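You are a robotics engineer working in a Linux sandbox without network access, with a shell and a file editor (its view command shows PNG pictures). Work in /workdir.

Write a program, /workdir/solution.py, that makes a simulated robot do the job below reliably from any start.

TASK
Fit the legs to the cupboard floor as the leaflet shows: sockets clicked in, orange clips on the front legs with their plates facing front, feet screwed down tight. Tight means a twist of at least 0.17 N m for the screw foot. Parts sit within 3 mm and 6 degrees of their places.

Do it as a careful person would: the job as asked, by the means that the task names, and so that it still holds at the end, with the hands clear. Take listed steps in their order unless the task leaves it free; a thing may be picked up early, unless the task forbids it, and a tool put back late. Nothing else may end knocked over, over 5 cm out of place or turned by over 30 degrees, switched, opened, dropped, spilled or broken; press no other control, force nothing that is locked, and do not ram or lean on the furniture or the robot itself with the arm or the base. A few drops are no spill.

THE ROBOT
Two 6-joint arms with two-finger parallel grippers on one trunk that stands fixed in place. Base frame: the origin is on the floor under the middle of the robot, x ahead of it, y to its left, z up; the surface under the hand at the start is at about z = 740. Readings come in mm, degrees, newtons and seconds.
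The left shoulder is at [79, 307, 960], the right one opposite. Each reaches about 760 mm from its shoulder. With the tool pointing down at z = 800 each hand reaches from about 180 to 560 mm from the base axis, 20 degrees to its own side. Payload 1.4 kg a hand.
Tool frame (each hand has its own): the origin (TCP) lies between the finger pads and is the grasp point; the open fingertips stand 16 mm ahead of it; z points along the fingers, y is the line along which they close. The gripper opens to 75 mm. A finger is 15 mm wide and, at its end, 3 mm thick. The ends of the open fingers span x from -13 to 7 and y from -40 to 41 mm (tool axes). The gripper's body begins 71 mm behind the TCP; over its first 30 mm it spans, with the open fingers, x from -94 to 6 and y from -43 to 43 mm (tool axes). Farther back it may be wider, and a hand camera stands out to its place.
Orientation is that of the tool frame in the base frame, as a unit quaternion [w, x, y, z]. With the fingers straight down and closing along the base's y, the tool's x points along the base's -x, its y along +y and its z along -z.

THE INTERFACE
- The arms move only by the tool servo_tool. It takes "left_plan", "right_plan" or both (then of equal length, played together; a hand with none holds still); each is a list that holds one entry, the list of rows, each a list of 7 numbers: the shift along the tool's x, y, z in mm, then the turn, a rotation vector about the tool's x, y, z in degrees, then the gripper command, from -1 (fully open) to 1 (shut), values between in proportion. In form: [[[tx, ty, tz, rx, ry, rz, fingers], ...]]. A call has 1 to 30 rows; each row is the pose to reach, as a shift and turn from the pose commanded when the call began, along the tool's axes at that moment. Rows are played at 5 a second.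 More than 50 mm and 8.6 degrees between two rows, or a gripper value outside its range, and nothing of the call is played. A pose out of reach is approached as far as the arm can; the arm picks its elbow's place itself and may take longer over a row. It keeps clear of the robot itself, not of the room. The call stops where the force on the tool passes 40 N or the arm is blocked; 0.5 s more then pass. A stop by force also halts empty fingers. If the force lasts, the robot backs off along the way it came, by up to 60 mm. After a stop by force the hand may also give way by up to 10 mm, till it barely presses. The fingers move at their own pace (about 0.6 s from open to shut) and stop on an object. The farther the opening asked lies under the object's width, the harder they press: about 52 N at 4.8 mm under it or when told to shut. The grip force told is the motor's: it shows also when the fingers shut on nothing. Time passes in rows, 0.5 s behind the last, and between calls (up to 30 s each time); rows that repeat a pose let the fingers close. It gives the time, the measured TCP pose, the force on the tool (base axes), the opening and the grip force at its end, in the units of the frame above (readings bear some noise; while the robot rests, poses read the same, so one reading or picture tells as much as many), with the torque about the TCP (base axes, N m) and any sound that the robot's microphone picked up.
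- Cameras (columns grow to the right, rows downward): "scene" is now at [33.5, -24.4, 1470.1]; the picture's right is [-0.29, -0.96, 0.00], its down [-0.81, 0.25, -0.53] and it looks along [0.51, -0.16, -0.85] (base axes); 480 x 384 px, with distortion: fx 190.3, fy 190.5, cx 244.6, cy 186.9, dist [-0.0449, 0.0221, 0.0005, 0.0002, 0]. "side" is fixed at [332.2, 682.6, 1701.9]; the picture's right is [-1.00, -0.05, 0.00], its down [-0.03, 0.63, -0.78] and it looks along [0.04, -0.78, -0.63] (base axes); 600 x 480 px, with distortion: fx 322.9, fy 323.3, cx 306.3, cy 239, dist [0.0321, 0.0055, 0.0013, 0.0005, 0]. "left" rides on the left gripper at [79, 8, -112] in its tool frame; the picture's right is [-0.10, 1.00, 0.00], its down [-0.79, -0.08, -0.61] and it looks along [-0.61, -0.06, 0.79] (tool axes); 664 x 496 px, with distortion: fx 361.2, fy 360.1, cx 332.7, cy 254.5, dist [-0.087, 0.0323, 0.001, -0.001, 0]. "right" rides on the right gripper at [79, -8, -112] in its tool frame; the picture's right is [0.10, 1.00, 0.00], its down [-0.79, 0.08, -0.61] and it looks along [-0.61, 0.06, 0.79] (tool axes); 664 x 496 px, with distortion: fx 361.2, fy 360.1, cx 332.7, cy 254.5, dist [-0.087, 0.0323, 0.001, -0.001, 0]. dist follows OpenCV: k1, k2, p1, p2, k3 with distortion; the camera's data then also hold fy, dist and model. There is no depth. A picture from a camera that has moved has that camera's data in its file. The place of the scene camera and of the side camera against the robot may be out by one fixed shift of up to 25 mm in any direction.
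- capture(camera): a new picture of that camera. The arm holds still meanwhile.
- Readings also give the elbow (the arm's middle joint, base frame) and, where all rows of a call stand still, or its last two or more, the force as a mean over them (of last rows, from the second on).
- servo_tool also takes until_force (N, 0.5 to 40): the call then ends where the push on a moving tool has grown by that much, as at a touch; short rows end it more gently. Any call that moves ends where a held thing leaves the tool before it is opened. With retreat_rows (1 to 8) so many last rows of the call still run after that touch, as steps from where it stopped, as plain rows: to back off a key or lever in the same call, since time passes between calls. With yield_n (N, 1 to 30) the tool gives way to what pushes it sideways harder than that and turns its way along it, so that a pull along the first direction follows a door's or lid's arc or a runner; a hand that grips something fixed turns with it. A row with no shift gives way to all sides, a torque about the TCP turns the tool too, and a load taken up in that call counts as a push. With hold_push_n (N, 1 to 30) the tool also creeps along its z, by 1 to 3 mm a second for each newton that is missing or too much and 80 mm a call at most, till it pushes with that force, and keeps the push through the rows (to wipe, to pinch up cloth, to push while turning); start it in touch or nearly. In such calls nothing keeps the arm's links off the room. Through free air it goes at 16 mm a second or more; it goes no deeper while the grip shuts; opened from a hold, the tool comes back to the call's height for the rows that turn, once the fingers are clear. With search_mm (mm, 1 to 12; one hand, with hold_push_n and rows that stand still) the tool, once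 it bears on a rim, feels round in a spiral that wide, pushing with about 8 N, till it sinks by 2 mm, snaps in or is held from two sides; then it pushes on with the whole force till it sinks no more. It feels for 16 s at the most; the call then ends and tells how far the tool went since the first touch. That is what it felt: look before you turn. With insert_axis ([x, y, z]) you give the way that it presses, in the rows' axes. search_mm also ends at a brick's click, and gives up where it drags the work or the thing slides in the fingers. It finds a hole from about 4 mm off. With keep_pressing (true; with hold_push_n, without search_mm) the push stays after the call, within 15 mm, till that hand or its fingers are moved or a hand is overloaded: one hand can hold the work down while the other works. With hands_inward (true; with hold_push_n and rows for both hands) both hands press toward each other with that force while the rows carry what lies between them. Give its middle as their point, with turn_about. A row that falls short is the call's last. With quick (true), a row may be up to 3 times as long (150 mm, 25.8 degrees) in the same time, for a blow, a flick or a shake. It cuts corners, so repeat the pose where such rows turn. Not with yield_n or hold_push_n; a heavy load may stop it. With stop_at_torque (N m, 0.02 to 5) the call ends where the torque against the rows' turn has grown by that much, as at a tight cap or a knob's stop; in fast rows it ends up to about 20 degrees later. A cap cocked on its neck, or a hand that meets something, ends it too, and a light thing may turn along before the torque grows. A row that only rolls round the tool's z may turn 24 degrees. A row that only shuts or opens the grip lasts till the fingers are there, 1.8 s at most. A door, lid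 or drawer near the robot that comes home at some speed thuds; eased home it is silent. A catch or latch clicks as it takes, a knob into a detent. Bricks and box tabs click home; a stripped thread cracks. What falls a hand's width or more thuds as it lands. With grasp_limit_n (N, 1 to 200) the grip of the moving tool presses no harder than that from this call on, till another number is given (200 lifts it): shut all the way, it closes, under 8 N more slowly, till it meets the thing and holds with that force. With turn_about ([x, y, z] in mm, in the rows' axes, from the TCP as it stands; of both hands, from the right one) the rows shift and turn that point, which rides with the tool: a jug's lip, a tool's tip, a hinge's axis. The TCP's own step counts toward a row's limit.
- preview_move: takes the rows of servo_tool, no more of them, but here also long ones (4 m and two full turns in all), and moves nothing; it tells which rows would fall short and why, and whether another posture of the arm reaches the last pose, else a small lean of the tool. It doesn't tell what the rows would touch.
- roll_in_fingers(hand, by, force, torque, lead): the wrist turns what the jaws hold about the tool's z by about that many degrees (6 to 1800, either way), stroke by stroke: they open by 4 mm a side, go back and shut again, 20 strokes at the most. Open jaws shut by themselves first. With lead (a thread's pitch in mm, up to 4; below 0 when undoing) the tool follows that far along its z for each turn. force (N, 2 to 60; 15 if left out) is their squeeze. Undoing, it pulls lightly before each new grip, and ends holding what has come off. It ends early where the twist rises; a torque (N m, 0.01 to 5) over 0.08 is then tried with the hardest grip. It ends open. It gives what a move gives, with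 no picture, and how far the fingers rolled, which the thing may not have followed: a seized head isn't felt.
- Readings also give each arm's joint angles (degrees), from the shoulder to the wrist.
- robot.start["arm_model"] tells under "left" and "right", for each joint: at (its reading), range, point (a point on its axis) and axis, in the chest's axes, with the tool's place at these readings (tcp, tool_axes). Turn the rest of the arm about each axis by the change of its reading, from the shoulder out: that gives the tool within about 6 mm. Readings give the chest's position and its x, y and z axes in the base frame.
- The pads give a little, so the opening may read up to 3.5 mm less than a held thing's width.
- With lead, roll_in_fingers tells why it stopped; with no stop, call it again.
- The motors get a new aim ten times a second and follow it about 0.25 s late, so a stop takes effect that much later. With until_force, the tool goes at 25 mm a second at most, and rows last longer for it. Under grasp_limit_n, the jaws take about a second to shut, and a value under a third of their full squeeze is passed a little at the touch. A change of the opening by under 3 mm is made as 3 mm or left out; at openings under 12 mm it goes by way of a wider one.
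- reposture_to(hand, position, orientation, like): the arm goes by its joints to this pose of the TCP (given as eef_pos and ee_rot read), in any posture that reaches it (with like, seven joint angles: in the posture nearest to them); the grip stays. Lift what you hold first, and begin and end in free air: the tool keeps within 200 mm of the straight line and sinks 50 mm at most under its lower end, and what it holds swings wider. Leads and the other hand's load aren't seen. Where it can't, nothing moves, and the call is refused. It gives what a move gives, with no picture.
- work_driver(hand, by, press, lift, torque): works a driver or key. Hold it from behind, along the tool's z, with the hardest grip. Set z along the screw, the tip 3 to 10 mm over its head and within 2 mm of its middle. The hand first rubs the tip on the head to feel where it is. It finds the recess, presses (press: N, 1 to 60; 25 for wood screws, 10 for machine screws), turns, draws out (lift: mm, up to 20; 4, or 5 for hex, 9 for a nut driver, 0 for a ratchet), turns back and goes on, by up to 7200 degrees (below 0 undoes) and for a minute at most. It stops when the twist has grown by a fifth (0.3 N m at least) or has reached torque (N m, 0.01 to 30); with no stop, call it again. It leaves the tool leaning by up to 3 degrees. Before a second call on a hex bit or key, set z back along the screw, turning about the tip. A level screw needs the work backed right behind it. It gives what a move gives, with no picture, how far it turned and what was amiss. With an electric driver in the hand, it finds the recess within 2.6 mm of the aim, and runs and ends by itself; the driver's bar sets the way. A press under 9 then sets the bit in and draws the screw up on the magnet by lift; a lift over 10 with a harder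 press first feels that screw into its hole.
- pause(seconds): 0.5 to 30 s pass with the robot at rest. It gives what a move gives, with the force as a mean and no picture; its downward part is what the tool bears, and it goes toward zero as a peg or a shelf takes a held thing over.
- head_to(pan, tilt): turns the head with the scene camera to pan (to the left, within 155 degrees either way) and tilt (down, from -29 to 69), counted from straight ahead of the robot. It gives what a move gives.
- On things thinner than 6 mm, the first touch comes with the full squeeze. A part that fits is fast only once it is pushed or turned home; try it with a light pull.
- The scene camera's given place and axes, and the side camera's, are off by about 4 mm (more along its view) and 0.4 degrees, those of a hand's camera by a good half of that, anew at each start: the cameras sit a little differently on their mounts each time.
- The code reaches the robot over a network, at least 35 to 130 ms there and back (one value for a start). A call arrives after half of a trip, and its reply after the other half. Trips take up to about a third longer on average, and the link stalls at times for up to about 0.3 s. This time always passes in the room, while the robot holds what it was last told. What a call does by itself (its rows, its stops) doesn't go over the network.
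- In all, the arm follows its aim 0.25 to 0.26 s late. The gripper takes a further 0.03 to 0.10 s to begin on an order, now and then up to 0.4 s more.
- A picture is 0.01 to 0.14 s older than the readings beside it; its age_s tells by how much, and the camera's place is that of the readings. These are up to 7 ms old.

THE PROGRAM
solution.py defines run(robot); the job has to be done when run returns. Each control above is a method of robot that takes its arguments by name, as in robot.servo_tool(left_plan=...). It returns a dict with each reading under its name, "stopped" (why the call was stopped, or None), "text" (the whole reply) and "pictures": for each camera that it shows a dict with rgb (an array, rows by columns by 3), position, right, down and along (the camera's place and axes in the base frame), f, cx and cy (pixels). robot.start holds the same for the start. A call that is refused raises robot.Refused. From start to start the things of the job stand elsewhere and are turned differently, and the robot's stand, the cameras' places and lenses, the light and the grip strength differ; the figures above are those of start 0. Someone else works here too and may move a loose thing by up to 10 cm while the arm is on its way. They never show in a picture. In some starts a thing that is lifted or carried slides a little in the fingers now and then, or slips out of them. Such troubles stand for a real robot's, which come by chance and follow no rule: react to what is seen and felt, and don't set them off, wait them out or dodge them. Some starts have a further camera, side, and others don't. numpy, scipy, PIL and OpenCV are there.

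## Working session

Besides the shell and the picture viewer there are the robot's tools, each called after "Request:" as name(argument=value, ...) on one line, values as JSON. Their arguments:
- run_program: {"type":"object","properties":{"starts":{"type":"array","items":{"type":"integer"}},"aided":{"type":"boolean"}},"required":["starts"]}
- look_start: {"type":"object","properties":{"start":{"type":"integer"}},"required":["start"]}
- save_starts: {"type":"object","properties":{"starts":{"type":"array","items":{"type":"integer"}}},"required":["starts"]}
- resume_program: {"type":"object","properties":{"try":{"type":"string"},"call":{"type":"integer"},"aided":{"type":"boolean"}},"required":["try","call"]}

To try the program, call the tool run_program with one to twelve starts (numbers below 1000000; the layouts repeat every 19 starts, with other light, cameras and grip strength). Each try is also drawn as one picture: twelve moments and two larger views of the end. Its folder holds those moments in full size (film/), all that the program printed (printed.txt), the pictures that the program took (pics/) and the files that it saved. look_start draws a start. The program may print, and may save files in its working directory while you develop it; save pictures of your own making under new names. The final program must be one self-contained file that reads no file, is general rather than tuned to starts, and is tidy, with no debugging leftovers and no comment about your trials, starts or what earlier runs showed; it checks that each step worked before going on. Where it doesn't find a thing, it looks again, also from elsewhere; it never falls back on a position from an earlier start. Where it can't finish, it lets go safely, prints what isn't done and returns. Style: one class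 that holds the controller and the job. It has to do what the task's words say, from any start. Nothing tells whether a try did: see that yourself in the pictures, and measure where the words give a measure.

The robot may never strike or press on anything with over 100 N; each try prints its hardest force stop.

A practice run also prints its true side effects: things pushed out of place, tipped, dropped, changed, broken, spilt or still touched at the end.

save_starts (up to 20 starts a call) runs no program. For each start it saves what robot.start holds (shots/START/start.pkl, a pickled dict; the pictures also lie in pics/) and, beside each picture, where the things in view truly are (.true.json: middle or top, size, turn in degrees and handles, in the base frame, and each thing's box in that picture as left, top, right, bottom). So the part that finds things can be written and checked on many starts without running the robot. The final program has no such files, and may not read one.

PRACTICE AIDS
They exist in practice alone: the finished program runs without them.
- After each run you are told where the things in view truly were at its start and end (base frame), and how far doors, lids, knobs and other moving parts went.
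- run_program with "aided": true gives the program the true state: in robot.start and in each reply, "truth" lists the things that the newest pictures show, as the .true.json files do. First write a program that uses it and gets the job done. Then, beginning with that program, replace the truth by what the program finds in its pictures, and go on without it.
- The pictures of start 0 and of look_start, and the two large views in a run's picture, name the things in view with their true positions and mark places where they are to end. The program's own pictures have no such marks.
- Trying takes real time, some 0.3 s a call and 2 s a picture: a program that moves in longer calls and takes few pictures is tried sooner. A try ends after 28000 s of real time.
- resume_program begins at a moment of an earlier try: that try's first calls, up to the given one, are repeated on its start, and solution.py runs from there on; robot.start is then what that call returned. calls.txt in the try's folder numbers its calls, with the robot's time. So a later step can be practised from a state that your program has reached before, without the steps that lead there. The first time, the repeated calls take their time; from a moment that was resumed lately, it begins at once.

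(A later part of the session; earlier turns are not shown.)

```bash
cd /workdir && awk 'length>120 {print FILENAME": "FNR": "$0}' src/*.py && wc -l src/*.py && cat dev/final.sh
```

```text
src/e_job.py: 17:             cost += np.maximum(8 - own, 0) ** 2 / 2  # so near to the robot itself, the controller may hold the hand back
   177 src/a_geom.py
   163 src/b_parts.py
   230 src/c_vision.py
   760 src/d_robot.py
   572 src/e_job.py
  1902 total
#!/bin/bash
# build the plain solution.py from the sources
cd /workdir
python3 - <<'PY'
import glob
texts=[open(f).read().rstrip('\n') for f in sorted(glob.glob('src/[a-z]_*.py'))]
head='"""Fits sockets, legs, plinth clips and screw feet to a cupboard floor with a two-armed robot."""\n\n'
body='\n\n\n'.join(texts[:4])+'\n\n'+texts[4]+'\n\n\ndef run(robot):\n    LegFitter(robot).run()\n'
open('solution.py','w').write(head+body)
PY
python3 -m py_compile solution.py
```

```bash
cd /workdir && cat src/e_job.py
```

```text
    # ------------------------------------------------------------ choosing grasps

    def awkwardness(self, hand, tools, opening, rise, ignore, wanted=12):
        """How hard it is for a hand to come down by rise to each of these tool poses; inf if it can't."""
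        room = np.minimum(self.room(hand, tools), self.room(hand, lifted(tools, rise)))
        costs, near = np.full(room.shape, np.inf), room > 2
        if near.any():
            points, tools = gripper_points(opening), tools[near]
            tops = lifted(tools, rise)
            own = np.minimum(self.robot_gap(hand, tools, opening), self.robot_gap(hand, tops, opening))
            gaps = [0.6 * own - 1.5, self.clearance(apply_each(tools, points[points[:, 2] < -10]), ignore)]
            for share in (0, 0.4, 0.8) if np.any(tops[:, 0, 3] > tools[:, 0, 3] + 5) else (0,):
                gaps.append(self.clearance(apply_each(tools + share * (tops - tools), points), ignore, ground=False))
            gap = np.min(gaps, 0)
            sway = np.nan_to_num(arm_joints(hand, tools)[:, 4] - 90)
            cost = 30 / room[near] + np.maximum(wanted - gap, 0) ** 2 / wanted + (sway / 40) ** 2
            cost += np.maximum(8 - own, 0) ** 2 / 2  # so near to the robot itself, the controller may hold the hand back
            costs[near] = np.where(gap > -3, cost, np.inf)
        return costs

    def blindness(self, hand, tools, point):
        """How badly the robot's shelf hides a point from the camera at each of these tool poses."""
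        eyes = (tools @ self.mount[hand])[..., :3, 3]
        return np.clip(6 - shelf_gap(eyes, np.subtract(point, eyes)) / 2, 0, 20)

    def lean_costs(self, hand, point, opening, rise, ignore):
        """Awkwardness of each heading and pitch for a hand whose pads meet at a point."""
        tools = shift(*point) @ LEANS
        costs = self.awkwardness(hand, tools, opening, rise, ignore) + ((PITCHES - 18) / 22) ** 2
        return costs + np.minimum(self.blindness(hand, lifted(tools, rise), point), 5)

    def table_costs(self, part, place):
        kind = part.kind
        return {hand: self.lean_costs(hand, apply(place, [0, 0, kind.grip]), kind.opening, kind.rise, [part])
                for hand in SIDE}

    def corner_costs(self, name, corner):
        kind, ignore = KINDS[name], self.stack(corner) + [p for p in self.loose(name) if self.on_floor(p)]
        point = apply(self.seat(name, corner), [0, 0, kind.grip])
        extra = 25 * (name == "leg") * (PITCHES < -5)  # held like that, a leg hides its square peg from the camera
        extra = extra + (name == "socket") * np.maximum(np.abs(PITCHES - 10) - 12, 0) ** 2 / 30  # it would skid
        return {hand: self.lean_costs(hand, point, kind.width + 14, kind.travel + kind.hover, ignore) + extra
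                for hand in SIDE}

    def on_floor(self, part):
        return self.ground_height(part.pose[:3, 3]) > TABLE

    def repeat_costs(self, hand, part, headings):
        """What speaks against headings from which the hand has tried for this part before."""
        earlier = [heading for by, heading, spot in self.tried
                   if by == hand and np.linalg.norm(spot - part.pose[:3, 3]) < 25]
        return 6 * np.exp(-(wrap(np.subtract.outer(headings, earlier)) / 25) ** 2).sum(-1)

    def grip_costs(self, hand, part, place):
        costs = self.repeat_costs(hand, part, HEADINGS)[:, None]
        if part.name == "clip":  # the fingers have to keep off its plate and its gap
            turns = wrap(HEADINGS - yaw_of(place))[:, None]
            skew, over_plate = np.abs(np.abs(turns) - 90), (turns < 0) * np.maximum(10 - PITCHES, 0)
            costs = costs + np.where(skew < 33, (skew / 12) ** 2 + over_plate / 2, np.inf)
        return costs

    def pair_up(self, part, start, pick_costs, end, put_costs):
        """The cheapest grasp that serves at both ends, given each hand's costs there."""
        period, ways = part.kind.period or 7.5, []
        steps = {int(round((yaw_of(end) - yaw_of(start) + spin) / 7.5)) for spin in np.arange(0, 360, period)}
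        for hand in SIDE:
            costs = pick_costs[hand] + self.grip_costs(hand, part, start)
            costs += np.min([np.roll(put_costs[hand], -step, 0) for step in steps], 0)
            heading, pitch = np.unravel_index(costs.argmin(), costs.shape)
            ways.append(Record(part=part, hand=hand, lean=LEANS[heading, pitch, :3, :3], cost=costs[heading, pitch],
                               corner=None, place=end))
        return min(ways, key=lambda way: way.cost)

    def free_places(self, part):
        """Places where a part can be stood for a while, the handiest for both arms first."""
        spots = [apply(self.floor(), [x, 5, 0]) for x in (0, -50, 50) if part.name != "foot"]
        grid = box(range(240, 480, 40), range(-280, 281, 40), [TABLE])
        spots += sorted(grid, key=lambda spot: np.hypot(spot[0] - 300, spot[1]))
        places = []
        for spot in spots:
            clear = self.clearance(spot + [[0, 0, 5]], [part], ground=False) > 50
            level = np.all(self.ground_height(spot + circle(45, 0, 12)) == round(spot[2]))
            borne = cv2.pointPolygonTest(self.bench, tuple(spot[:2]), False) > 0
            if clear and level and borne and all(np.linalg.norm(spot - p[:3, 3]) > 45 for p in places):
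                places.append(upright(*spot))
        return places[:10]

    def effort(self, part, corner):
        """Roughly what it takes to pick a part up and to put one on a corner."""
        ends = self.table_costs(part, part.pose), self.corner_costs(part.name, corner)
        return sum(min(60, *(costs[hand].min() for hand in SIDE)) for costs in ends)

    def first_of(self, moves):
        """Which move to make first: an easy one that is not in the way of the others, or that they would hinder."""
        efforts, harm = np.array([self.effort(*move) for move in moves]), np.zeros((len(moves), len(moves)))
        for i, j in itertools.permutations(range(len(moves)), 2):
            part, corner = moves[i]
            place, part.pose, part.corner = part.pose, np.eye(4), corner
            harm[i, j] = self.effort(*moves[j]) - efforts[j]
            part.pose, part.corner = place, None
        on_floor = np.array([self.on_floor(part) for part, _ in moves])
        return np.argmin((harm - harm.T).sum(1) + (efforts / 13) ** 3 - 150 * on_floor)

    def plan(self, name):
        """The next move: a loose part straight to a free corner, or first to a place where it is easier to take."""
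        parts, corners = [p for p in self.loose(name) if not p.kind.tilt], self.open_corners(name)
        picks = [self.table_costs(part, part.pose) for part in parts]
        puts = {corner: self.corner_costs(name, corner) for corner in corners}
        ways = {(index, corner): self.pair_up(part, part.pose, picks[index], self.seat(name, corner), puts[corner])
                for index, part in enumerate(parts) for corner in corners}
        pairings = [list(enumerate(order)) for order in itertools.permutations(corners, len(parts))]
        pairing = min(pairings, key=lambda pairs: sum(min(ways[pair].cost, 40) for pair in pairs))

        index, corner = pairing[self.first_of([(parts[index], corner) for index, corner in pairing])]
        part, best = parts[index], ways[index, corner]
        best.corner = corner
        best.cost += 25 * (name == "leg" and part.pose[0, 3] < SHADE_REACH)  # its peg doesn't show in the shadow
        for place in self.free_places(part) if best.cost > 20 else []:
            there = self.table_costs(part, place)
            for yaw in np.arange(0, part.kind.period or 1, 15):
                rest = place @ upright(0, 0, 0, yaw)
                way = self.pair_up(part, part.pose, picks[index], rest, there)
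                way.cost += 8 + self.pair_up(part, rest, there, self.seat(name, corner), puts[corner]).cost
                best = min(best, way, key=lambda option: option.cost)
        if np.isinf(best.cost):
            self.forget(part, part.pose[:2, 3])
            raise Setback(f"no hand can take a {name} to its corner")
        return best

    def plan_righting(self, part):
        """The grasp across a fallen part and where to turn it toward upright, or else to lay it more handily."""
        kind, spins, ways = part.kind, np.arange(0, 360, part.kind.flats), []
        holds = np.array([tool_pose((0, 0, kind.grip), side, angle) @ shift(*-PAD)
                          for side in (-90, 90) for angle in range(-180, 180, 5)])
        tools, point = part.pose @ pose(turn(2, spins))[:, None] @ holds, apply(part.pose, [0, 0, kind.grip])
        gap = self.clearance(apply_each(tools, np.concatenate(finger_solids(kind.opening))), self.parts)
        either = np.where(gap > -3, np.maximum(2 - gap, 0) ** 2, np.inf)
        either += (lean_of(tools) / 40) ** 2 + (tools[..., 2, 1] / 0.2) ** 2

        def put_costs(hand, turns, tilt):
            puts = turns[:, None] @ resting(kind, tilt) @ holds
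            return self.awkwardness(hand, puts, kind.width + 14, 30, [part], 8) + (lean_of(puts) / 40) ** 2

        for hand in SIDE:
            picks = either + self.awkwardness(hand, tools, kind.opening, kind.rise, [part], 8)
            picks += self.repeat_costs(hand, part, heading_of(tools))
            picks += self.blindness(hand, lifted(tools, kind.rise), point)
            for place in self.free_places(part)[:5] if np.isfinite(picks).any() else []:
                turns = place @ pose(turn(2, HEADINGS[::2]))
                righted, laid = put_costs(hand, turns, kind.righted), put_costs(hand, turns, kind.tilt)
                onward = (laid + righted.min(0)).min(1, keepdims=True)
                for tilt, puts in ((kind.righted, righted), (kind.tilt, laid + np.minimum(onward, 60) + 25)):
                    costs = picks[:, None] + puts
                    spin, yaw, hold = np.unravel_index(costs.argmin(), costs.shape)
                    rests = turns[yaw] @ pose(turn(2, [0, -7.5, 7.5, -15, 15])) @ resting(kind, tilt, -spins[spin])
                    ways.append(Record(hand=hand, lean=tools[spin, hold, :3, :3], cost=costs.min(), rests=rests))
        best = min(ways, key=lambda way: way.cost, default=None)
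        if best is None or np.isinf(best.cost):
            self.forget(part, point[:2])
            raise Setback(f"no hand can stand a fallen {part.name} up")
        return best

    def handiest(self, hand, poses, rise, ignore):
        """Which of these poses of the held part is the handiest."""
        part = self.held[hand]
        costs = self.awkwardness(hand, np.array(poses) @ inverse(part.grasp), part.kind.width + 14, rise, ignore)
        return None if np.isinf(costs.min()) else costs.argmin()

    # ------------------------------------------------------------ taking hold

    def see_part(self, view, part):
        """Corrects a loose part's place from a view. Gives how far it was off, or None if it isn't seen."""
        if shelf_gap(view.camera[:3, 3], self.middle_of(part) - view.camera[:3, 3]) < 0:
            return None
        fit = self.locate(view, part.kind, part.pose, self.mask(view, [part], part), 36, not part.kind.tilt)
        if fit.support < 0.6 or fit.count < 25:
            return None
        moved, spun = np.linalg.norm(fit.moved), abs(wrap(yaw_of(fit.pose) - yaw_of(part.pose), 90))
        part.pose = shift(*fit.moved) @ part.pose if fit.peg_hidden and moved < 7 and spun > 10 else fit.pose
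        if fit.support > 0.8 and 0 < fit.excess[2] < 7 and not part.kind.tilt:  # the arm hangs lower than reckoned
            part.pose = shift(*fit.excess) @ part.pose
        return moved

    def see_held(self, view, least_support=0.55):
        """Corrects how the held part sits in the fingers from a view."""
        part = self.held[view.hand]
        mask = self.mask(view, [part], part)

        def fit_near(grasp, spread, reaches):
            pivot, axes = shift(*apply(inverse(grasp), PAD)), pose(grasp[:3, :3].T)

            def place(x):
                change = axes @ from_step(x[:6]) @ inverse(axes) @ upright(0, 0, 0, x[6])
                return view.from_tool @ grasp @ pivot @ change @ inverse(pivot)

            return fit_shape(view, part.kind.shape, place, spread, mask, reaches=reaches)

        fit = fit_near(part.grasp, part.spread, (5, 3, 2.5, 2.5))
        for grasp, scale, reaches in ((part.taken, 0.7, (5, 3, 2.5, 2.5)), (part.grasp, 1, (10, 7, 5, 3, 2.5)),
                                      (part.grasp, 2, (22, 16, 11, 7, 5, 3, 2.5))):
            if fit.support < 0.88:
                other = fit_near(grasp, np.diag(scale * GRASP_SPREAD) ** 2, reaches)
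                fit = other if other.support > fit.support + 0.08 else fit
        if fit.support > least_support:
            part.grasp = inverse(view.from_tool) @ fit.to_camera
            part.spread = fit.covariance + np.diag(0.15 * GRASP_SPREAD) ** 2

    def pick(self, hand, part, lean):
        kind = part.kind
        self.tried.append((hand, heading_of(lean), part.pose[:3, 3]))
        self.take_turn(hand)
        self.fingers[hand] = 1 - kind.opening / 37.5

        def grip_pose(rise=0.0):
            return lifted(pose(lean, apply(part.pose, [0, 0, kind.grip])) @ shift(*-PAD), rise)

        def hover():
            if np.isinf(self.awkwardness(hand, grip_pose()[None], kind.opening, kind.rise, [part])[0]):
                raise Setback(f"a {part.name} has to be taken another way")
            if not self.travel(hand, grip_pose(kind.rise)):
                raise Setback(f"the way to a {part.name} is blocked")

        for _ in range(3):
            hover()
            moved = self.see_part(self.photograph(hand), part)
            if moved is None:
                view = self.look_for(hand, part)
                if view is None or self.see_part(view, part) is None:
                    self.forget(part, part.pose[:2, 3])
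                    raise Setback(f"a {part.name} is not where it was")
                hover()
            if moved is None or moved < 7:
                break
        self.line(hand, grip_pose(kind.rise))
        if not self.settle(hand, grip_pose(), mm=1.2, degrees=1.5, tries=4, until_force=16):
            raise Setback(f"the fingers did not get round a {part.name}")
        self.set_fingers(hand, 0, grasp_limit_n=200)
        if not kind.width - 5 < self.opening(hand) < kind.width + 3:
            self.set_fingers(hand, kind.opening)
            self.forget(part, part.pose[:2, 3])
            raise Setback(f"the fingers missed a {part.name}")
        part.grasp, part.spread = inverse(self.tool(hand)) @ part.pose, np.diag(GRASP_SPREAD) ** 2
        part.grasp[1, 3] -= apply(part.grasp, [0, 0, kind.grip])[1]
        self.held[hand], part.taken = part, part.grasp
        self.see_held(self.photograph(hand), 0.8)
        self.line(hand, lifted(self.tool(hand), max(28, kind.travel + 8) if self.on_floor(part) else 28))
< truncated lines 247-287 >
...n self.find_floor(view)

    def line_up(self, hand, corner):
        """Brings the held part over a corner. Gives the turn at which it is to go in."""
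        part = self.held[hand]
        kind, above = part.kind, part.kind.travel + part.kind.hover
        spins = np.arange(0, 360, kind.period or 7.5)
        if part.name == "clip":  # screwing the foot on will drag it back, the farther the more the hand leans
            spins = spins + 3 + min(abs(self.plan_strokes(corner).pitch), 30) / 10
        asides = [-0.8 * np.array(CORNERS[corner])] if part.name == "leg" else []  # a leg hides its own socket
        for aside in asides + [(0, 0)] * 4:
            seat = self.seat(part.name, corner)
            choice = self.handiest(hand, [seat @ upright(0, 0, 0, spin) for spin in spins], above, self.stack(corner))
            if choice is None:
                break
            goal = upright(*aside, above, spins[choice])
            if self.travel(hand, seat @ goal @ inverse(part.grasp)) and self.look(hand):
                if np.linalg.norm(self.held_offset(hand, corner) - [0, 0, above]) < 7:
                    return spins[choice]
        raise Setback(f"the {part.name} can't be brought over its corner")

    def held_offset(self, hand, corner):
        part = self.held[hand]
        return (inverse(self.seat(part.name, corner)) @ self.tool(hand) @ part.grasp)[:3, 3]

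    def insert(self, hand, corner):
        """Pushes the held part home at a corner, trying again to one side where it meets the rim."""
        part, spin = self.held[hand], self.line_up(hand, corner)
        kind, home, clicks = part.kind, THREAD_START * (part.name == "foot"), self.clicks

        def goal(x, y, z):
            return self.seat(part.name, corner) @ upright(x, y, z, spin) @ inverse(part.grasp)

        def is_home():
            return self.clicks > clicks if part.name == "socket" else self.held_offset(hand, corner)[2] < home + 2.5

        def meet(aim):
            for force in (kind.push, kind.push + 8):  # the joints' friction may end a push before anything is met
                self.push(hand, goal(*aim, kind.travel - 20), force)
                if self.held_offset(hand, corner)[2] < kind.travel + 1.3:
                    break
            self.loosen_floor(0.4, 0.15)
            return self.held_offset(hand, corner)

        def drive_home():
            for force in kind.push + np.array([0, 6, 12]):
                x, y, height = self.held_offset(hand, corner)
                if is_home():
                    break
                if height < home + 7:
                    self.press(hand, force)
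                else:
                    self.push(hand, goal(x, y, home - 24), force)
            return is_home()

        odds, rims, since_look = 1 / (1 + np.sum(PECKS ** 2, 1) / 2.5) ** 2.5, [kind.travel], np.inf
        for _ in range(12):
            if since_look >= 3:
                self.settle(hand, goal(0, 0, kind.travel + 5), part.grasp[:3, 3], mm=1.0, tries=4)
                if not self.look(hand):
                    spin = self.line_up(hand, corner)
                since_look = 0
            aim = PECKS[(catch_chance(PECKS[:, None] - PECKS, kind.slack, 0.4) @ odds).argmax()]
            self.settle(hand, goal(*aim, kind.travel + 2), part.grasp[:3, 3], mm=0.5)
            tried = self.held_offset(hand, corner)[:2]
            *spot, height = meet(aim)
            slid, entered = np.linalg.norm(spot - tried) > 7, height < np.median(rims) - 3
            if (part.name == "socket" and is_home()) or (entered and not slid and drive_home()):
                return self.leave_fitted(hand, corner, spin)
            if not entered:
                rims.append(height)
            since_look += 3 if slid or entered else 1
            odds *= 1 - 0.85 * catch_chance(PECKS - tried, kind.slack, 0.25)
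            self.rise(hand, kind.travel + 4 - self.held_offset(hand, corner)[2])
        raise Setback(f"the {part.name} would not go in")

    def leave_fitted(self, hand, corner, spin):
        """Lets go of a part at its corner and checks by eye that it sits right."""
        part = self.held[hand]
        kind, home = KINDS[part.name], THREAD_START * (part.name == "foot")
        yaw = wrap(yaw_of(inverse(self.floor()) @ self.tool(hand) @ part.grasp), kind.period) if kind.period else 0
        part.kind, part.corner, part.pose = kind, corner, upright(0, 0, home, yaw)
        self.let_go(hand)
        self.rise(hand, 12 if part.name == "foot" else kind.travel + 20)
        view = self.photograph(hand)
        self.see_floor(view)
        self.inspect(view, part)
        askew = part.name == "clip" and abs(yaw_of(part.pose) - spin) > 2 + 0.5 * self.setbacks
        if part.name == "socket":
            part.pose = np.eye(4)
        elif part.pose[2, 3] > home + 4 or askew:
            part.pose, part.corner = self.pose_of(part), None
            raise Setback(f"the {part.name} does not sit right")
        part.done = part.name != "foot"

    def inspect(self, view, part):
        """Measures the height and turn of a part at its corner. False if it can't be made out."""
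        base = view.from_world @ self.pose_of(part)
        spread = np.diag([0.7, 0.7, 4, 0.5, 0.5, 6 if part.kind.period else 0.01]) ** 2
        mask = view.robot if part.name == "foot" else self.mask(view, [part], part)
        fits = [fit_shape(view, part.kind.shape, lambda x: base @ from_step(x), spread, mask, reaches=reaches)
                for reaches in ((5, 3, 2.5, 2.5), (16, 11, 7, 5, 3, 2.5))]
        fit = fits[int(fits[1].support > fits[0].support + 0.08)]
        if fit.support < 0.6 or fit.count < 30:
            return False
        part.pose = part.pose @ upright(0, 0, fit.x[2], fit.x[5])
        return True

    # ------------------------------------------------------------ screwing

    def plan_strokes(self, corner):
        """The hand, pitch and range of headings that turn a corner's foot with the longest easy stroke."""
        tools = shift(*apply(self.seat("foot", corner), [0, 0, KINDS["foot"].grip])) @ LEANS
        plans = []
        for hand in SIDE:
            costs = self.awkwardness(hand, tools, 68, THREAD_START + 22, self.stack(corner))
            for pitch, first in itertools.product(range(len(PITCHES)), range(len(HEADINGS))):
                worst = np.maximum.accumulate(np.roll(costs[:, pitch], -first)[:21])
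                merits = 40 * np.log(np.arange(21) + 1e-3) - 3 * worst - abs(PITCHES[pitch])
                steps = merits.argmax()
                plans.append(Record(merit=merits[steps], hand=hand, pitch=PITCHES[pitch],
                                    end=HEADINGS[first], start=HEADINGS[first] + 7.5 * steps))
        best = max(plans, key=lambda plan: plan.merit)
        if np.isinf(best.merit) or best.start == best.end:
            raise Setback("no hand can turn a foot")
        return best

    def screw(self, part):
        """Turns a foot down its thread, stroke by stroke, till it is tight."""
        plan = self.plan_strokes(part.corner)
        hand, grip = plan.hand, KINDS["foot"].grip

        def at(heading, rise=0.0):
            return tool_pose(apply(self.pose_of(part), [0, 0, grip + rise]), heading, plan.pitch) @ shift(*-PAD)

        def heading_now():
            middle = (plan.start + plan.end) / 2
            return middle + wrap(heading_of(self.tool(hand)) - middle)

        def swing(end, step, lead, **options):
            start, origin = heading_now(), inverse(self.reading(hand))
            headings = np.linspace(start, end, int(abs(end - start) / step) + 2)[1:]
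            joints = [self.joints_for(hand, at(h, lead * (h - start) / 360)) for h in headings]
            rows = [to_step(origin @ arm_frames(hand, j)[-1]) for j in joints if not np.isnan(j).any()]
            stopped = self.servo(hand, rows or [np.zeros(6)], **options)["stopped"]
            return stopped, start - heading_now()

        self.take_turn(hand)
        self.fingers[hand] = 1 - 68 / 37.5
        if not (self.travel(hand, at(plan.start, 22)) and self.find_floor(self.photograph(hand))):
            raise Setback("the hand did not get over a foot")
        self.line(hand, at(plan.start, 22))
        turned, stops = 0.0, 0
        while turned < 2600 and stops < 6 and not part.done:
            self.settle(hand, at(plan.start), mm=1.5, degrees=2, tries=2)
            view = self.photograph(hand)
            self.loosen_floor(0.5, 0.2)
            if not any([self.see_floor(view), self.inspect(view, part)]):
                raise Setback("a foot can't be made out")
            self.settle(hand, at(plan.start), mm=1.0, degrees=2, tries=3)
            last = stops > 0 and part.pose[2, 3] < 2.5
            self.set_fingers(hand, 0, grasp_limit_n=22 if last else 18)
            if not 45 < self.opening(hand) < 53:
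                self.set_fingers(hand, 68)
                raise Setback("the fingers missed a foot")
            if last:
                stopped, angle = swing(max(plan.end, plan.start - 40), 2, 0, stop_at_torque=0.3)
                part.done = bool(stopped)
            else:
                stopped, angle = swing(plan.end, 7.5, THREAD_PITCH, stop_at_torque=0.2)
            stops = stops + 1 if stopped else 0
            turned += max(angle, 10)
            part.pose = shift(z=max(part.pose[2, 3] - THREAD_PITCH * angle / 360, 0))
            self.set_fingers(hand, 68)
            if not part.done:
                swing(plan.start, 14, 0, quick=True)
        self.rise(hand, 30)
        if not part.done:
            raise Setback("a foot did not come tight")

    # ------------------------------------------------------------ straightening

    def plate_skew(self, clip):
        """Measures how far a fitted clip's plate is turned from the front."""
        plate = apply(self.pose_of(clip), PLATE_TOP)
        for aside, hand in itertools.product((0, 40, -40), sorted(SIDE, key=lambda hand: SIDE[hand] * plate[1])):
            view = self.look_at(hand, plate, 200, yaw_of(self.floor()) + 90 + aside)
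            if view is not None and self.find_floor(view) and self.inspect(view, clip):
                return yaw_of(clip.pose)
        raise Setback("a clip can't be made out")

    def pinch_plate(self, clip):
        """Shuts the fingers lightly on the ends of a clip's plate where it should be, which draws it there."""
        headings = np.array([-90, 90]) - PLATE_PLAY * np.sign(yaw_of(clip.pose))
        holds = np.array([tool_pose(PLATE_TOP, h, p) @ shift(*-PAD) for h in headings for p in PITCHES])
        tools = self.seat("clip", clip.corner) @ holds
        costs = {hand: self.awkwardness(hand, tools, 70, 70, [clip], 8) + (lean_of(tools) / 25) ** 2 for hand in SIDE}
        hand = min(SIDE, key=lambda hand: costs[hand].min())
        choice = costs[hand].argmin()
        self.take_turn(hand)
        self.set_fingers(hand, 70)
        if np.isinf(costs[hand][choice]) or not self.travel(hand, lifted(tools[choice], 70)):
            raise Setback("no hand can get at a clip's plate")
        if self.find_floor(self.photograph(hand)):
            goal = self.seat("clip", clip.corner) @ holds[choice]
            if self.line(hand, lifted(goal, 70)) and self.settle(hand, goal, mm=1.0, tries=4, until_force=16):
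                self.set_fingers(hand, 0, grasp_limit_n=10)
                self.set_fingers(hand, 70)
            self.line(hand, lifted(goal, 70))

    def straighten(self, clip):
        """Checks a clip's turn, which screwing its foot on may have changed, and corrects it."""
        for _ in range(3):
            clip.done = abs(self.plate_skew(clip)) < min(3.5 + self.setbacks, 6)
            if clip.done:
                return
            self.pinch_plate(clip)
        raise Setback("a clip's plate would not face the front")

    # ------------------------------------------------------------ the job

    def fit_next(self, name):
        for part in self.parts:
            if part.name == name and part.corner is not None and not part.done:
                return self.screw(part) if name == "foot" else self.straighten(part)
        if self.missing(name):
            self.search(name)
        if not self.loose(name):
            raise Setback(f"a {name} can't be found")
        for part in self.loose(name):
            if part.kind.tilt and (self.on_floor(part) or all(p.kind.tilt for p in self.loose(name))):
                return self.stand_up(part)
        way = self.plan(name)
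        self.pick(way.hand, way.part, way.lean)
        if way.corner is not None:
            self.insert(way.hand, way.corner)
            if name == "foot":
                self.screw(way.part)
        else:
            spins = np.arange(0, 360, KINDS[name].period or 7.5)
            if not self.set_down(way.hand, [way.place @ upright(0, 0, 0, spin) for spin in spins]):
                raise Setback(f"the {name} can't be brought to a free place")

    def free_hands(self):
        """Lifts the hands off the work and puts down whatever they still hold."""
        for hand in SIDE:
            part = self.held[hand]
            if self.tool(hand)[2, 3] < FLOOR_TOP + 140:
                self.rise(hand, 28)
            if part is not None:
                rests = pose(turn(2, HEADINGS)) @ resting(part.kind, part.kind.tilt, part.kind.spin)
                if not any(self.set_down(hand, place @ rests) for place in self.free_places(part)):
                    self.line(hand, shift(z=TABLE - self.tool(hand)[2, 3]) @ self.tool(hand), 4, until_force=8)
                    self.let_go(hand)
                    self.forget(part, self.tool(hand)[:2, 3])
                    self.rise(hand, 60)

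    def fit_all(self, name):
        """Fits all parts of a name, starting afresh after each setback. False if it has to give up."""
        self.setbacks, troubled = 0, False
        for _ in range(30):
            if not self.open_corners(name) or self.setbacks >= 10:
                break
            try:
                if troubled:
                    self.free_hands()
                troubled = False
                self.fit_next(name)
            except Setback as setback:
                print(f"Trying again: {setback}.")
                self.setbacks, troubled = self.setbacks + 1, True
        return not self.open_corners(name)

    def run(self):
        try:
            if self.survey() and all(self.fit_all(name) for name in KINDS):
                for part in self.parts:
                    part.done = part.name != "clip"  # the clips are checked once more
                self.fit_all("clip")
            self.free_hands()
            for hand in SIDE:
                self.park(hand)
        except Setback as setback:
            print(f"Stopping: {setback}.")
        left = [f"{len(self.open_corners(name))} x {name}" for name in KINDS if self.open_corners(name)]
        print("Not done: " + ", ".join(left) if left else "All legs are fitted.")
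```

```bash
cd /workdir && cat src/a_geom.py src/b_parts.py
```

```text
import functools
import itertools
from types import SimpleNamespace as Record

import cv2
import numpy as np
from scipy.ndimage import map_coordinates, maximum_filter
from scipy.spatial.transform import Rotation

# ---------------------------------------------------------------- poses and arms

SIDE = {"right": 1, "left": -1}
POINT_DOWN = np.diag([-1.0, 1.0, -1.0])
JOINT_LOW = np.array([-148.0, -88, 30, -88, 2, -118])
JOINT_HIGH = np.array([173.0, 118, 175, 88, 178, 118])
JOINT_ZERO = np.array([0.0, 0, 90, 90, 90, 0])
JOINT_GIVE = np.array([0.22, 0.22, 0.22, 4.5, 4.5, 4.5])  # degrees for each N m of load
WRIST_TO_TCP = np.array([-44.0, 0, -166.3])
SHELF_EDGE = (163, 0, 857)  # on the upper front edge of the robot's own shelf, which carries the arms
SHADE_REACH = 215  # nearer to the shelf than this, a part may stand in its shadow
SHELF_LOW, SHELF_HIGH = (-200, -470, 810), (168, 470, 861)  # the box round it that the hands keep out of


def turn(axis, degrees):
    """Rotation matrices about coordinate axis 0, 1 or 2."""
    c, s = np.cos(np.radians(degrees)), np.sin(np.radians(degrees))
    i, j = (axis + 1) % 3, (axis + 2) % 3
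    m = np.zeros(c.shape + (3, 3))
    m[..., axis, axis], m[..., i, i], m[..., i, j], m[..., j, i], m[..., j, j] = 1, c, -s, s, c
    return m


def pose(rotation=np.eye(3), position=(0, 0, 0)):
    m = np.zeros(rotation.shape[:-2] + (4, 4))
    m[..., :3, :3], m[..., :3, 3], m[..., 3, 3] = rotation, position, 1
    return m


def shift(x=0.0, y=0.0, z=0.0):
    return pose(position=(x, y, z))


def upright(x, y, z, yaw=0.0):
    return pose(turn(2, yaw), (x, y, z))


def tool_pose(position, heading, pitch):
    """The tool pointing down, leant by pitch toward its heading; the camera trails behind."""
    return pose(turn(2, heading) @ turn(1, -pitch) @ POINT_DOWN, position)


def inverse(m):
    return pose(m[:3, :3].T, -m[:3, :3].T @ m[:3, 3])


def apply(m, points):
    return np.asarray(points) @ m[:3, :3].T + m[:3, 3]


def apply_each(poses, points):
    return points @ np.swapaxes(poses[..., :3, :3], -1, -2) + poses[..., None, :3, 3]


def from_step(step):
    """Pose from a shift (mm) and a rotation vector (degrees)."""
    return pose(cv2.Rodrigues(np.radians(np.asarray(step[3:], float)))[0], step[:3])


def to_step(m):
    return np.r_[m[:3, 3], Rotation.from_matrix(m[:3, :3]).as_rotvec(degrees=True)]


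def yaw_of(m):
    return np.degrees(np.arctan2(m[1, 0], m[0, 0]))


def heading_of(tools):
    return np.degrees(np.arctan2(-tools[..., 0, 1], tools[..., 1, 1]))


def lean_of(tools):
    return np.degrees(np.arccos(np.clip(-tools[..., 2, 2], -1, 1)))


def wrap(angle, period=360.0):
    return (angle + period / 2) % period - period / 2


def between(a, b, t):
    """The pose a fraction t of the way from a to b."""
    return a @ from_step(t * to_step(inverse(a) @ b))


def beyond(*gaps):
    """Distance to a solid from the gaps to its faces along axes at right angles; negative inside it."""
    return np.sqrt(sum(np.maximum(gap, 0) ** 2 for gap in gaps)) + np.minimum(functools.reduce(np.maximum, gaps), 0)


def to_box(points, low, high):
    return beyond(*(np.abs(points[..., i] - (low[i] + high[i]) / 2) - (high[i] - low[i]) / 2 for i in range(3)))


def to_post(points, x, y, radius, top):
    return beyond(np.sqrt((points[..., 0] - x) ** 2 + (points[..., 1] - y) ** 2) - radius, points[..., 2] - top)


def to_robot(points):
    """Distance from points to the robot's shelf and the arms' bases."""
    return np.min([to_box(points, SHELF_LOW, SHELF_HIGH)] + [to_post(points, 60, y, 68, 1060) for y in (-300, 300)], 0)


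def shelf_gap(eyes, sights):
    """How far ahead of the robot's shelf these lines of sight pass."""
    reaches = [(z - eyes[..., 2]) / np.minimum(sights[..., 2], -1e-6) for z in (SHELF_LOW[2], SHELF_HIGH[2])]
    gaps = [np.where(reach > 0, eyes[..., 0] + reach * sights[..., 0] - SHELF_HIGH[0], np.inf) for reach in reaches]
    return np.where(sights[..., 2] < 0, np.minimum(*gaps), np.inf)


def lifted(tools, rise):
    """Tool poses raised by rise along the fingers' faces; close to the robot's shelf they also come out from it."""
    tools, across = tools.copy(), tools[..., :3, 1]
    tools[..., 0, 3] += np.clip(SHELF_HIGH[0] + 40 - tools[..., 0, 3], 0, rise)
    tools[..., :3, 3] += rise * ([0, 0, 1] - across[..., 2:] * across)
    return tools


def hand_at(y):
    return "left" if y > 0 else "right"


def arm_frames(hand, joints):
    """Frames of the six joints, then of the tool."""
    s, angles = SIDE[hand], np.transpose(joints - JOINT_ZERO)
    links = [((60, -300 * s, 960), 2, s), ((20, 0, 0), 1, 1), ((0, 0, 264), 1, 1),
             ((245, 0, 60), 1, 1), ((0, 0, -74), 0, -s), ((0, 0, 0), 2, -s)]
    frames, m = [], np.eye(4)
    for (offset, axis, sign), angle in zip(links, angles):
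        m = m @ pose(turn(axis, sign * angle), offset)
        frames.append(m)
    return frames + [m @ pose(POINT_DOWN, WRIST_TO_TCP)]


def arm_joints(hand, tool):
    """Joint angles (..., 6) for tool poses (..., 4, 4); NaN where the arm is too short."""
    s = SIDE[hand]
    hand_axes = tool[..., :3, :3] @ POINT_DOWN
    wrist = tool[..., :3, 3] - hand_axes @ WRIST_TO_TCP - [60, -300 * s, 960]
    swing = np.arctan2(wrist[..., 1], wrist[..., 0])
    cos, sin = np.cos(swing)[..., None], np.sin(swing)[..., None]
    ahead = cos * hand_axes[..., 0, :] + sin * hand_axes[..., 1, :]
    across = cos * hand_axes[..., 1, :] - sin * hand_axes[..., 0, :]
    lean = np.arctan2(ahead[..., 2], hand_axes[..., 2, 2])
    sway = -np.arcsin(np.clip(across[..., 2], -1, 1))
    roll = np.arctan2(across[..., 0], across[..., 1])
    x = np.hypot(wrist[..., 0], wrist[..., 1]) - 20 + 74 * np.sin(lean)
    y = wrist[..., 2] + 74 * np.cos(lean)
    forearm = np.hypot(245, 60)
    c = (x * x + y * y - 264 ** 2 - forearm ** 2) / (2 * 264 * forearm)
    bend = np.arccos(np.where(np.abs(c) <= 1, c, np.nan))
    shoulder = np.arctan2(x, y) - np.arctan2(forearm * np.sin(bend), 264 + forearm * c)
    elbow = bend - np.arctan2(245, 60)
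    angles = [s * swing, shoulder, elbow, lean - shoulder - elbow, -s * sway, -s * roll]
    return np.degrees(np.stack(angles, -1)) + JOINT_ZERO


def gravity_torques(hand, frames):
    """Torque (N m) of the links' weight about each joint."""
    s, at = SIDE[hand], [f[:3, 3] for f in frames]
    axes = [frames[0][:3, 2], frames[1][:3, 1], frames[2][:3, 1], frames[3][:3, 1],
            -s * frames[4][:3, 0], -s * frames[5][:3, 2]]
    masses = [(1.5, (at[1] + at[2]) / 2), (1.0, (at[2] + at[3]) / 2), (0.45, (at[3] + at[4]) / 2),
              (0.4, at[4]), (0.7, apply(frames[5], [-8, 0, -70]))]
    torques = np.zeros(6)
    for j in range(1, 6):
        arm = sum(mass * (centre - at[j]) for mass, centre in masses[j - 1:])
        torques[j] = 0.00981 * (arm[0] * axes[j][1] - arm[1] * axes[j][0])
    return torques
# ---------------------------------------------------------------- shapes (mm)

TABLE = 740.0
FLOOR_TOP = TABLE + 18
FLOOR_HALF = (150.3, 130.3)
CORNERS = [(-105.0, -75.0), (105.0, -75.0), (-105.0, 85.0), (105.0, 85.0)]  # the front is at -y
PEGS = [(x, y, 0) for x in (-16, 16) for y in (-16, 16)]
LEAFLET_HALF, LEAFLET_LEAN = 210.0, 28.0
JIG_BOXES = [((-86, 17, 0), (86, 450, 28)), ((-15, -3, 0), (15, 20, 9)), ((-20, 20, 0), (8, 110, 48)),
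             ((-60, 105, 0), (100, 450, 110))]
JIG_LEAFLET = (205, 305, 0)  # like the boxes, from the tip of the green tab that holds the neighbouring jig down
PAD = np.array([0.0, 0.0, 8.0])  # the tool point that a gripped part's axis passes through


def circle(radius, z, sides=24):
    a = np.arange(sides) * 2 * np.pi / sides
    r = radius * 2 / (1 + np.cos(np.pi / sides))
    return np.c_[r * np.cos(a), r * np.sin(a), np.full(sides, float(z))]


def rectangle(half_x, half_y, z):
    return np.array([[half_x, half_y, z], [-half_x, half_y, z], [-half_x, -half_y, z], [half_x, -half_y, z]], float)


def turned(*profile):
    return np.concatenate([circle(radius, z) for radius, z in profile])


def box(xs, ys, zs):
    return np.array(list(itertools.product(xs, ys, zs)), float)


def make_shape(tone, solids, marks=(), ground=()):
    """Convex solids, lines on their tops and lines beneath them; a line run clockwise is dark inside."""
    return Record(tone=tone, solids=list(solids), marks=list(marks), ground=list(ground))


def socket_shape():
    plate = [rectangle(*half, z) for half in ((25.6, 24.6), (24.6, 25.6)) for z in (11, 13.9)]
    plate += [rectangle(24.6, 24.6, z) for z in (10, 14.9)]
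    solids = [np.concatenate(plate), turned((18.65, 15), (18.65, 35))]
    return make_shape("dark", solids, [rectangle(11.27, 11.27, 35)[::-1]])


def leg_shape():
    return make_shape("dark", [box((-10.9, 10.9), (-10.9, 10.9), (0, 20)), turned((16, 20), (16, 24.5), (14, 26.5)),
                               turned((13.85, 24), (13.85, 69.5), (12.5, 71.5)), turned((17.45, 31.7), (17.45, 36)),
                               turned((12.25, 71), (12.25, 90), (10.9, 92))])


def clip_shape():
    angles = np.radians(np.linspace(126, 414, 13))
    ring = [np.array([[r * np.cos(a), r * np.sin(a), z] for r in (15, 19) for a in pair for z in (0.1, 15.9)])
            for pair in zip(angles, angles[1:])]
    return make_shape("orange", ring + [box((-7.3, 7.3), (-28, -16), (0.1, 15.9)),
                                        box((-22, 22), (-31, -27.8), (0.1, 15.9))])


def foot_shape():
    """Against the white floor a foot may be the brighter or the darker."""
    solids = [turned((25, 24), (25, 30.3), (23.8, 32)), turned((17.05, 0), (17.05, 24))]
    return make_shape("either", solids, [circle(23.6, 32)])


def finger_solids(opening):
    lower = [[6.4, 0, 14.8], [-5.7, 0, 14.8], [6.4, 2.3, 14.8], [-5.7, 2.3, 14.8], [-26.6, 3, -11.4]]
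    middle = [[-26.6, 0, -11.4], [6.4, 7.2, -11.4], [6.4, 0, -11.4]]
    upper = [[-74.3, 0.8, -46.2], [6.4, 21.7, -46.2], [6.4, 1, -46.2]]
    return [(np.array(corners) + [0, opening / 2, 0]) * [1, side, 1]
            for side in (-1, 1) for corners in (lower + middle, middle + upper)]


def gripper_solids(opening):
    half = opening / 2 + 25
    body = [box((-80, 6.4), (-half, half), (-70, -50)), box((-80, 6.4), (-50, 50), (-110, -70))]
    return finger_solids(opening) + body


def gripper_points(opening):
    """Points over the outside of the hand, its camera and the wrist."""
    points = []
    for share in np.linspace(0, 1, 7):
        z, back = 16 - 61 * share, -6 - 75 * share
        for x, side in itertools.product(np.linspace(back, 6.5, 2 + int(4 * share)), (-1, 1)):
            points += [[x, side * opening / 2, z], [x, side * (opening / 2 + 3 + 24 * share ** 1.5), z]]
    half = opening / 2 + 35
    points = [points, box(np.linspace(-94, 6, 6), np.linspace(-half, half, 8), (-50,)),
              box((-94, -44, 6), (-half, half), (-68,)), box((-94, -44, 6), (-45, 45), (-95,)),
              box((10, 28, 46, 64), (-8, 8), (-114,)), box((70, 88, 100), (-22, 0, 22), (-130, -104))]
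    points += [circle(r, z, 8) + [-44, 0, 0] for r, z in ((34, -120), (55, -150), (75, -180))]
    return np.concatenate(points)


def probes(*rings):
    """Pairs of points just inside and outside a part's outline; x is toward the camera."""
    pairs = [[(r * np.cos(a), r * np.sin(a), z) for r in (inner, outer)]
             for z, inner, outer, degrees in rings for a in np.radians(degrees)]
    return np.array(pairs)


def make_kind(name, shape, rough=None, extras=(), **facts):
    """A kind of part as it stands upright.

    rough: its shape from afar; extras: solids left out of the shape; tiers: radii and tops that it stays within;
    width, grip: its width and height where the pads take it; period: its symmetry in degrees, 0 if round;
    seat: its height over the floor's top when home; travel: the way from first touch to there;
    hover: the gap left for a look; push: the force (N) that brings it home; slack: how far off it still goes in.
    """
    return Record(name=name, shape=shape, rough=rough or shape, solids=shape.solids + list(extras), tilt=0, spin=0,
                  rise=facts["height"] - facts["grip"] + 26, **facts)


def dropped(name, tilt, righted, spin=0, flats=15, marks=(), **changes):
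    """A kind of part as it may rest after a fall: spun about its own axis, then tilted.

    Let go at the tilt righted, it rolls on toward upright. The fingers can take it every flats degrees round it.
    """
    kind = KINDS[name]
    pegs = [turned((3.9, 0), (3.9, 10)) + peg for peg in PEGS if name == "socket"]
    bare = make_shape(kind.shape.tone, kind.shape.solids + pegs, kind.shape.marks if 0 < tilt < 45 else marks)
    facts = dict(vars(kind), tilt=tilt, spin=spin, rough=bare, probes=FALLEN_PROBES)
    if tilt:
        facts.update(shape=bare, righted=righted, flats=flats, rise=48, period=kind.period if tilt == 180 else 360,
                     tiers=[(max(kind.height / 2, 35), kind.height / 2 + 24)])
    return Record(**{**facts, **changes})


def resting(kind, tilt, spin=0):
    """Pose of a part that is spun and tilted by so much and touches the ground under its middle."""
    tilted = pose(turn(0, tilt) @ turn(2, spin)) @ shift(z=-kind.height / 2)
    return shift(z=-apply(tilted, np.concatenate(kind.solids))[:, 2].min()) @ tilted


KINDS = {kind.name: kind for kind in (
    make_kind("socket", socket_shape(), extras=[box((-20, 20), (-20, 20), (0, 10))], tiers=[(33, 15), (19, 35)],
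              count=4, height=35, width=38, opening=62, grip=29, period=90,
              seat=-10, travel=10, hover=25, push=22, slack=1.1,
              probes=probes((13, 20, 42, range(-90, 91, 30)), (35, 8, 38, [140, 180, 220]), (33, 13, 40, [-110, 110]))),
    make_kind("leg", leg_shape(), tiers=[(19, 36), (17, 92)],
              count=4, height=92, width=28, opening=56, grip=56, period=90,
              seat=5, travel=20, hover=25, push=14, slack=1.1,
              probes=probes(*[(z, 6, 22, [-90, 90]) for z in (10, 30, 50, 70, 88)], (92, 3, 21, [160, 200]),
                            (0, 5, 25, [-20, 20]))),
    make_kind("clip", clip_shape(), tiers=[(36, 16)],
              count=2, height=16, width=37, opening=60, grip=12.5, period=360,
              seat=41, travel=56, hover=14, push=14, slack=2.5,
              probes=probes((10, 16, 46, range(0, 360, 30)))),
    make_kind("foot", foot_shape(), rough=make_shape("white", foot_shape().solids[:1]), tiers=[(25, 32)],
              count=4, height=32, width=50, opening=74, grip=27, period=0,
              seat=74.3, travel=22.7, hover=14, push=8, slack=1.6,
              probes=probes((30, 18, 32, range(90, 271, 30)), (25, 18, 34, range(-60, 61, 30)))))}
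FALLEN_PROBES = probes((14, 8, 50, range(0, 360, 30)))
BY_PLATE = dict(grip=12.5, width=51, opening=74, flats=90)
BY_SLEEVE = dict(grip=10, width=34, opening=62, marks=[circle(17, 0), circle(13, 0)])
DROPPED = [dropped("socket", 108, 30, **BY_PLATE), dropped("socket", 180, 112, **BY_PLATE),
           dropped("socket", 63, 15, **BY_PLATE), dropped("socket", 131, 100, 45, **BY_PLATE),
           dropped("socket", 160, 105, **BY_PLATE), dropped("socket", 12, 0),
           *(dropped("socket", 33, 0, spin) for spin in (0, 30, 60)),
           dropped("leg", 95.5, 0, grip=50), dropped("clip", 90, 30, grip=8, flats=180),
           dropped("foot", 0, 0), dropped("foot", 20, 0), dropped("foot", 72, 20),
           dropped("foot", 180, 100, **BY_SLEEVE), dropped("foot", 157, 100, **BY_SLEEVE)]
THREAD_START, THREAD_PITCH = 15.7, 4.0  # a foot rests this far over its seat before it is turned
PLATE_TOP, PLATE_PLAY = (0, -29.4, 16), 2.0  # a clip's plate, and the degrees of play it has between shut fingers
```

```bash
cd /workdir && sed -i 's/  # so near to the robot itself, the controller may hold the hand back/  # so near to the robot, the controller may hold the hand back/' src/e_job.py && bash dev/final.sh && awk 'length>120 {print FNR": "$0}' solution.py; grep -n -i -E "truth|open\(|pickle|import |debug|TODO|trial|earlier run" solution.py; wc -l solution.py; cp solution.py dev/candidate5.py; mkdir -p tmp/src_v5 && cp src/*.py tmp/src_v5/; diff dev/candidate4.py solution.py | head -300
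```

```text
3:import functools
4:import itertools
5:from types import SimpleNamespace as Record
7:import cv2
8:import numpy as np
9:from scipy.ndimage import map_coordinates, maximum_filter
10:from scipy.spatial.transform import Rotation
1915 solution.py
128a129,132
> def hand_at(y):
>     return "left" if y > 0 else "right"
> 
> 
592a597,598
> UNDER_SHELF_VIEWS = {200: ((300, -160, 930), 135, 15), 340: ((380, -320, 930), 105, 0),
>                      410: ((340, -400, 930), -120, 15)}  # by how far to the side they look
596c602
< BENCH_GRID = np.arange(165, 760, 4.0), np.arange(-500, 520, 4.0)
---
> BENCH_GRID = np.arange(149, 760, 4.0), np.arange(-500, 520, 4.0)
915c921
<         if shape.tone == "dark" and middle[0] < SHADE_REACH:  # its lit top may be brighter than the shadow
---
>         if shape.tone != "orange" and middle[0] < SHADE_REACH:  # half in shadow, it is both brighter and darker
1235a1242,1249
>     def look_for(self, hand, part):
>         """A good view of a loose part, or None. Under the robot's shelf it only shows from low in front."""
>         middle = self.middle_of(part)
>         if middle[0] > SHELF_HIGH[0] + 12:
>             return self.look_at(hand, middle, 240)
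>         nearest = min(UNDER_SHELF_VIEWS, key=lambda aside: abs(aside - abs(middle[1])))
>         return self.look_from(hand, *UNDER_SHELF_VIEWS[nearest]) if self.take_turn(hand) else None
> 
1274,1275c1288,1289
<         if kind.shape.tone == "dark" and xs[0] < SHADE_REACH:  # no dark part stands out in the shelf's shadow
<             spots = box([SHELF_HIGH[0] + 17], ys[::4], [TABLE])
---
>         if kind.shape.tone != "orange" and xs[0] < SHADE_REACH:  # only colour stands out in the shelf's shadow
>             spots = box(SHELF_HIGH[0] + np.array([-7, 17]), ys[::4], [TABLE])
1285,1286c1299
<         def look(hand, x, y, distance, heading):
<             view = self.look_at(hand, (x, y, TABLE), distance, heading)
---
>         def keep(view):
1291c1304,1311
<         def find(hand, xs, ys):
---
>         def scan(hand, sights, under_shelf):
>             self.set_fingers(hand, 75)
>             for (x, y), distance, heading in sights:
>                 keep(self.look_at(hand, (x, y, TABLE), distance, heading))
>             for outlook in UNDER_SHELF_VIEWS.values() if under_shelf and self.take_turn(hand) else []:
>                 keep(self.look_from(hand, *outlook))
> 
>         def find(xs, ys):
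1294c1314
<                 look(hand, *self.middle_of(part)[:2], 230, None)
---
>                 keep(self.look_for(hand_at(part.pose[1, 3]), part))
1299,1310c1319,1327
<         if near is not None:
<             hand, span = "left" if near[1] > 0 else "right", np.arange(-170, 171, 4.0)
<             self.set_fingers(hand, 75)
<             for heading in (-45, 45, 0):
<                 look(hand, *near, 380, heading)
<             find(hand, near[0] + span, near[1] + span)
<         for hand in SIDE:
<             if self.missing(name):
<                 self.set_fingers(hand, 75)
<                 for (x, y), heading in itertools.product(SEARCH_SPOTS, (-30, 60)):
<                     look(hand, x, y * SIDE[hand], 340, (heading - 20 * (self.setbacks % 4)) * SIDE[hand])
<                 find(hand, *BENCH_GRID)
---
>         if near is not None and self.setbacks % 4 < 3:  # at times the whole bench, lest a false find hold it up
>             xs, ys = near[:, None] + np.arange(-170, 171, 4.0)
>             scan(hand_at(near[1]), [(near, 380, heading) for heading in (-45, 45, 0)], xs[0] < SHELF_EDGE[0])
>             find(xs, ys)
>         if self.missing(name):
>             for hand, side in SIDE.items():
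>                 headings = (np.array([-30, 60]) - 20 * (self.setbacks % 4)) * side
>                 scan(hand, [((x, y * side), 340, heading) for x, y in SEARCH_SPOTS for heading in headings], True)
>             find(*BENCH_GRID)
1338a1356
>             cost += np.maximum(8 - own, 0) ** 2 / 2  # so near to the robot, the controller may hold the hand back
1376c1394
<         costs = self.repeat_costs(hand, part, HEADINGS)
---
>         costs = self.repeat_costs(hand, part, HEADINGS)[:, None]
1378,1380c1396,1399
<             skew = np.abs(wrap(HEADINGS - yaw_of(place) - 90, 180))
<             costs += np.where(skew < 33, (skew / 12) ** 2, np.inf)
<         return costs[:, None]
---
>             turns = wrap(HEADINGS - yaw_of(place))[:, None]
>             skew, over_plate = np.abs(np.abs(turns) - 90), (turns < 0) * np.maximum(10 - PITCHES, 0)
>             costs = costs + np.where(skew < 33, (skew / 12) ** 2 + over_plate / 2, np.inf)
>         return costs
1547c1566
<                 view = self.look_at(hand, self.middle_of(part), 240)
---
>                 view = self.look_for(hand, part)
```

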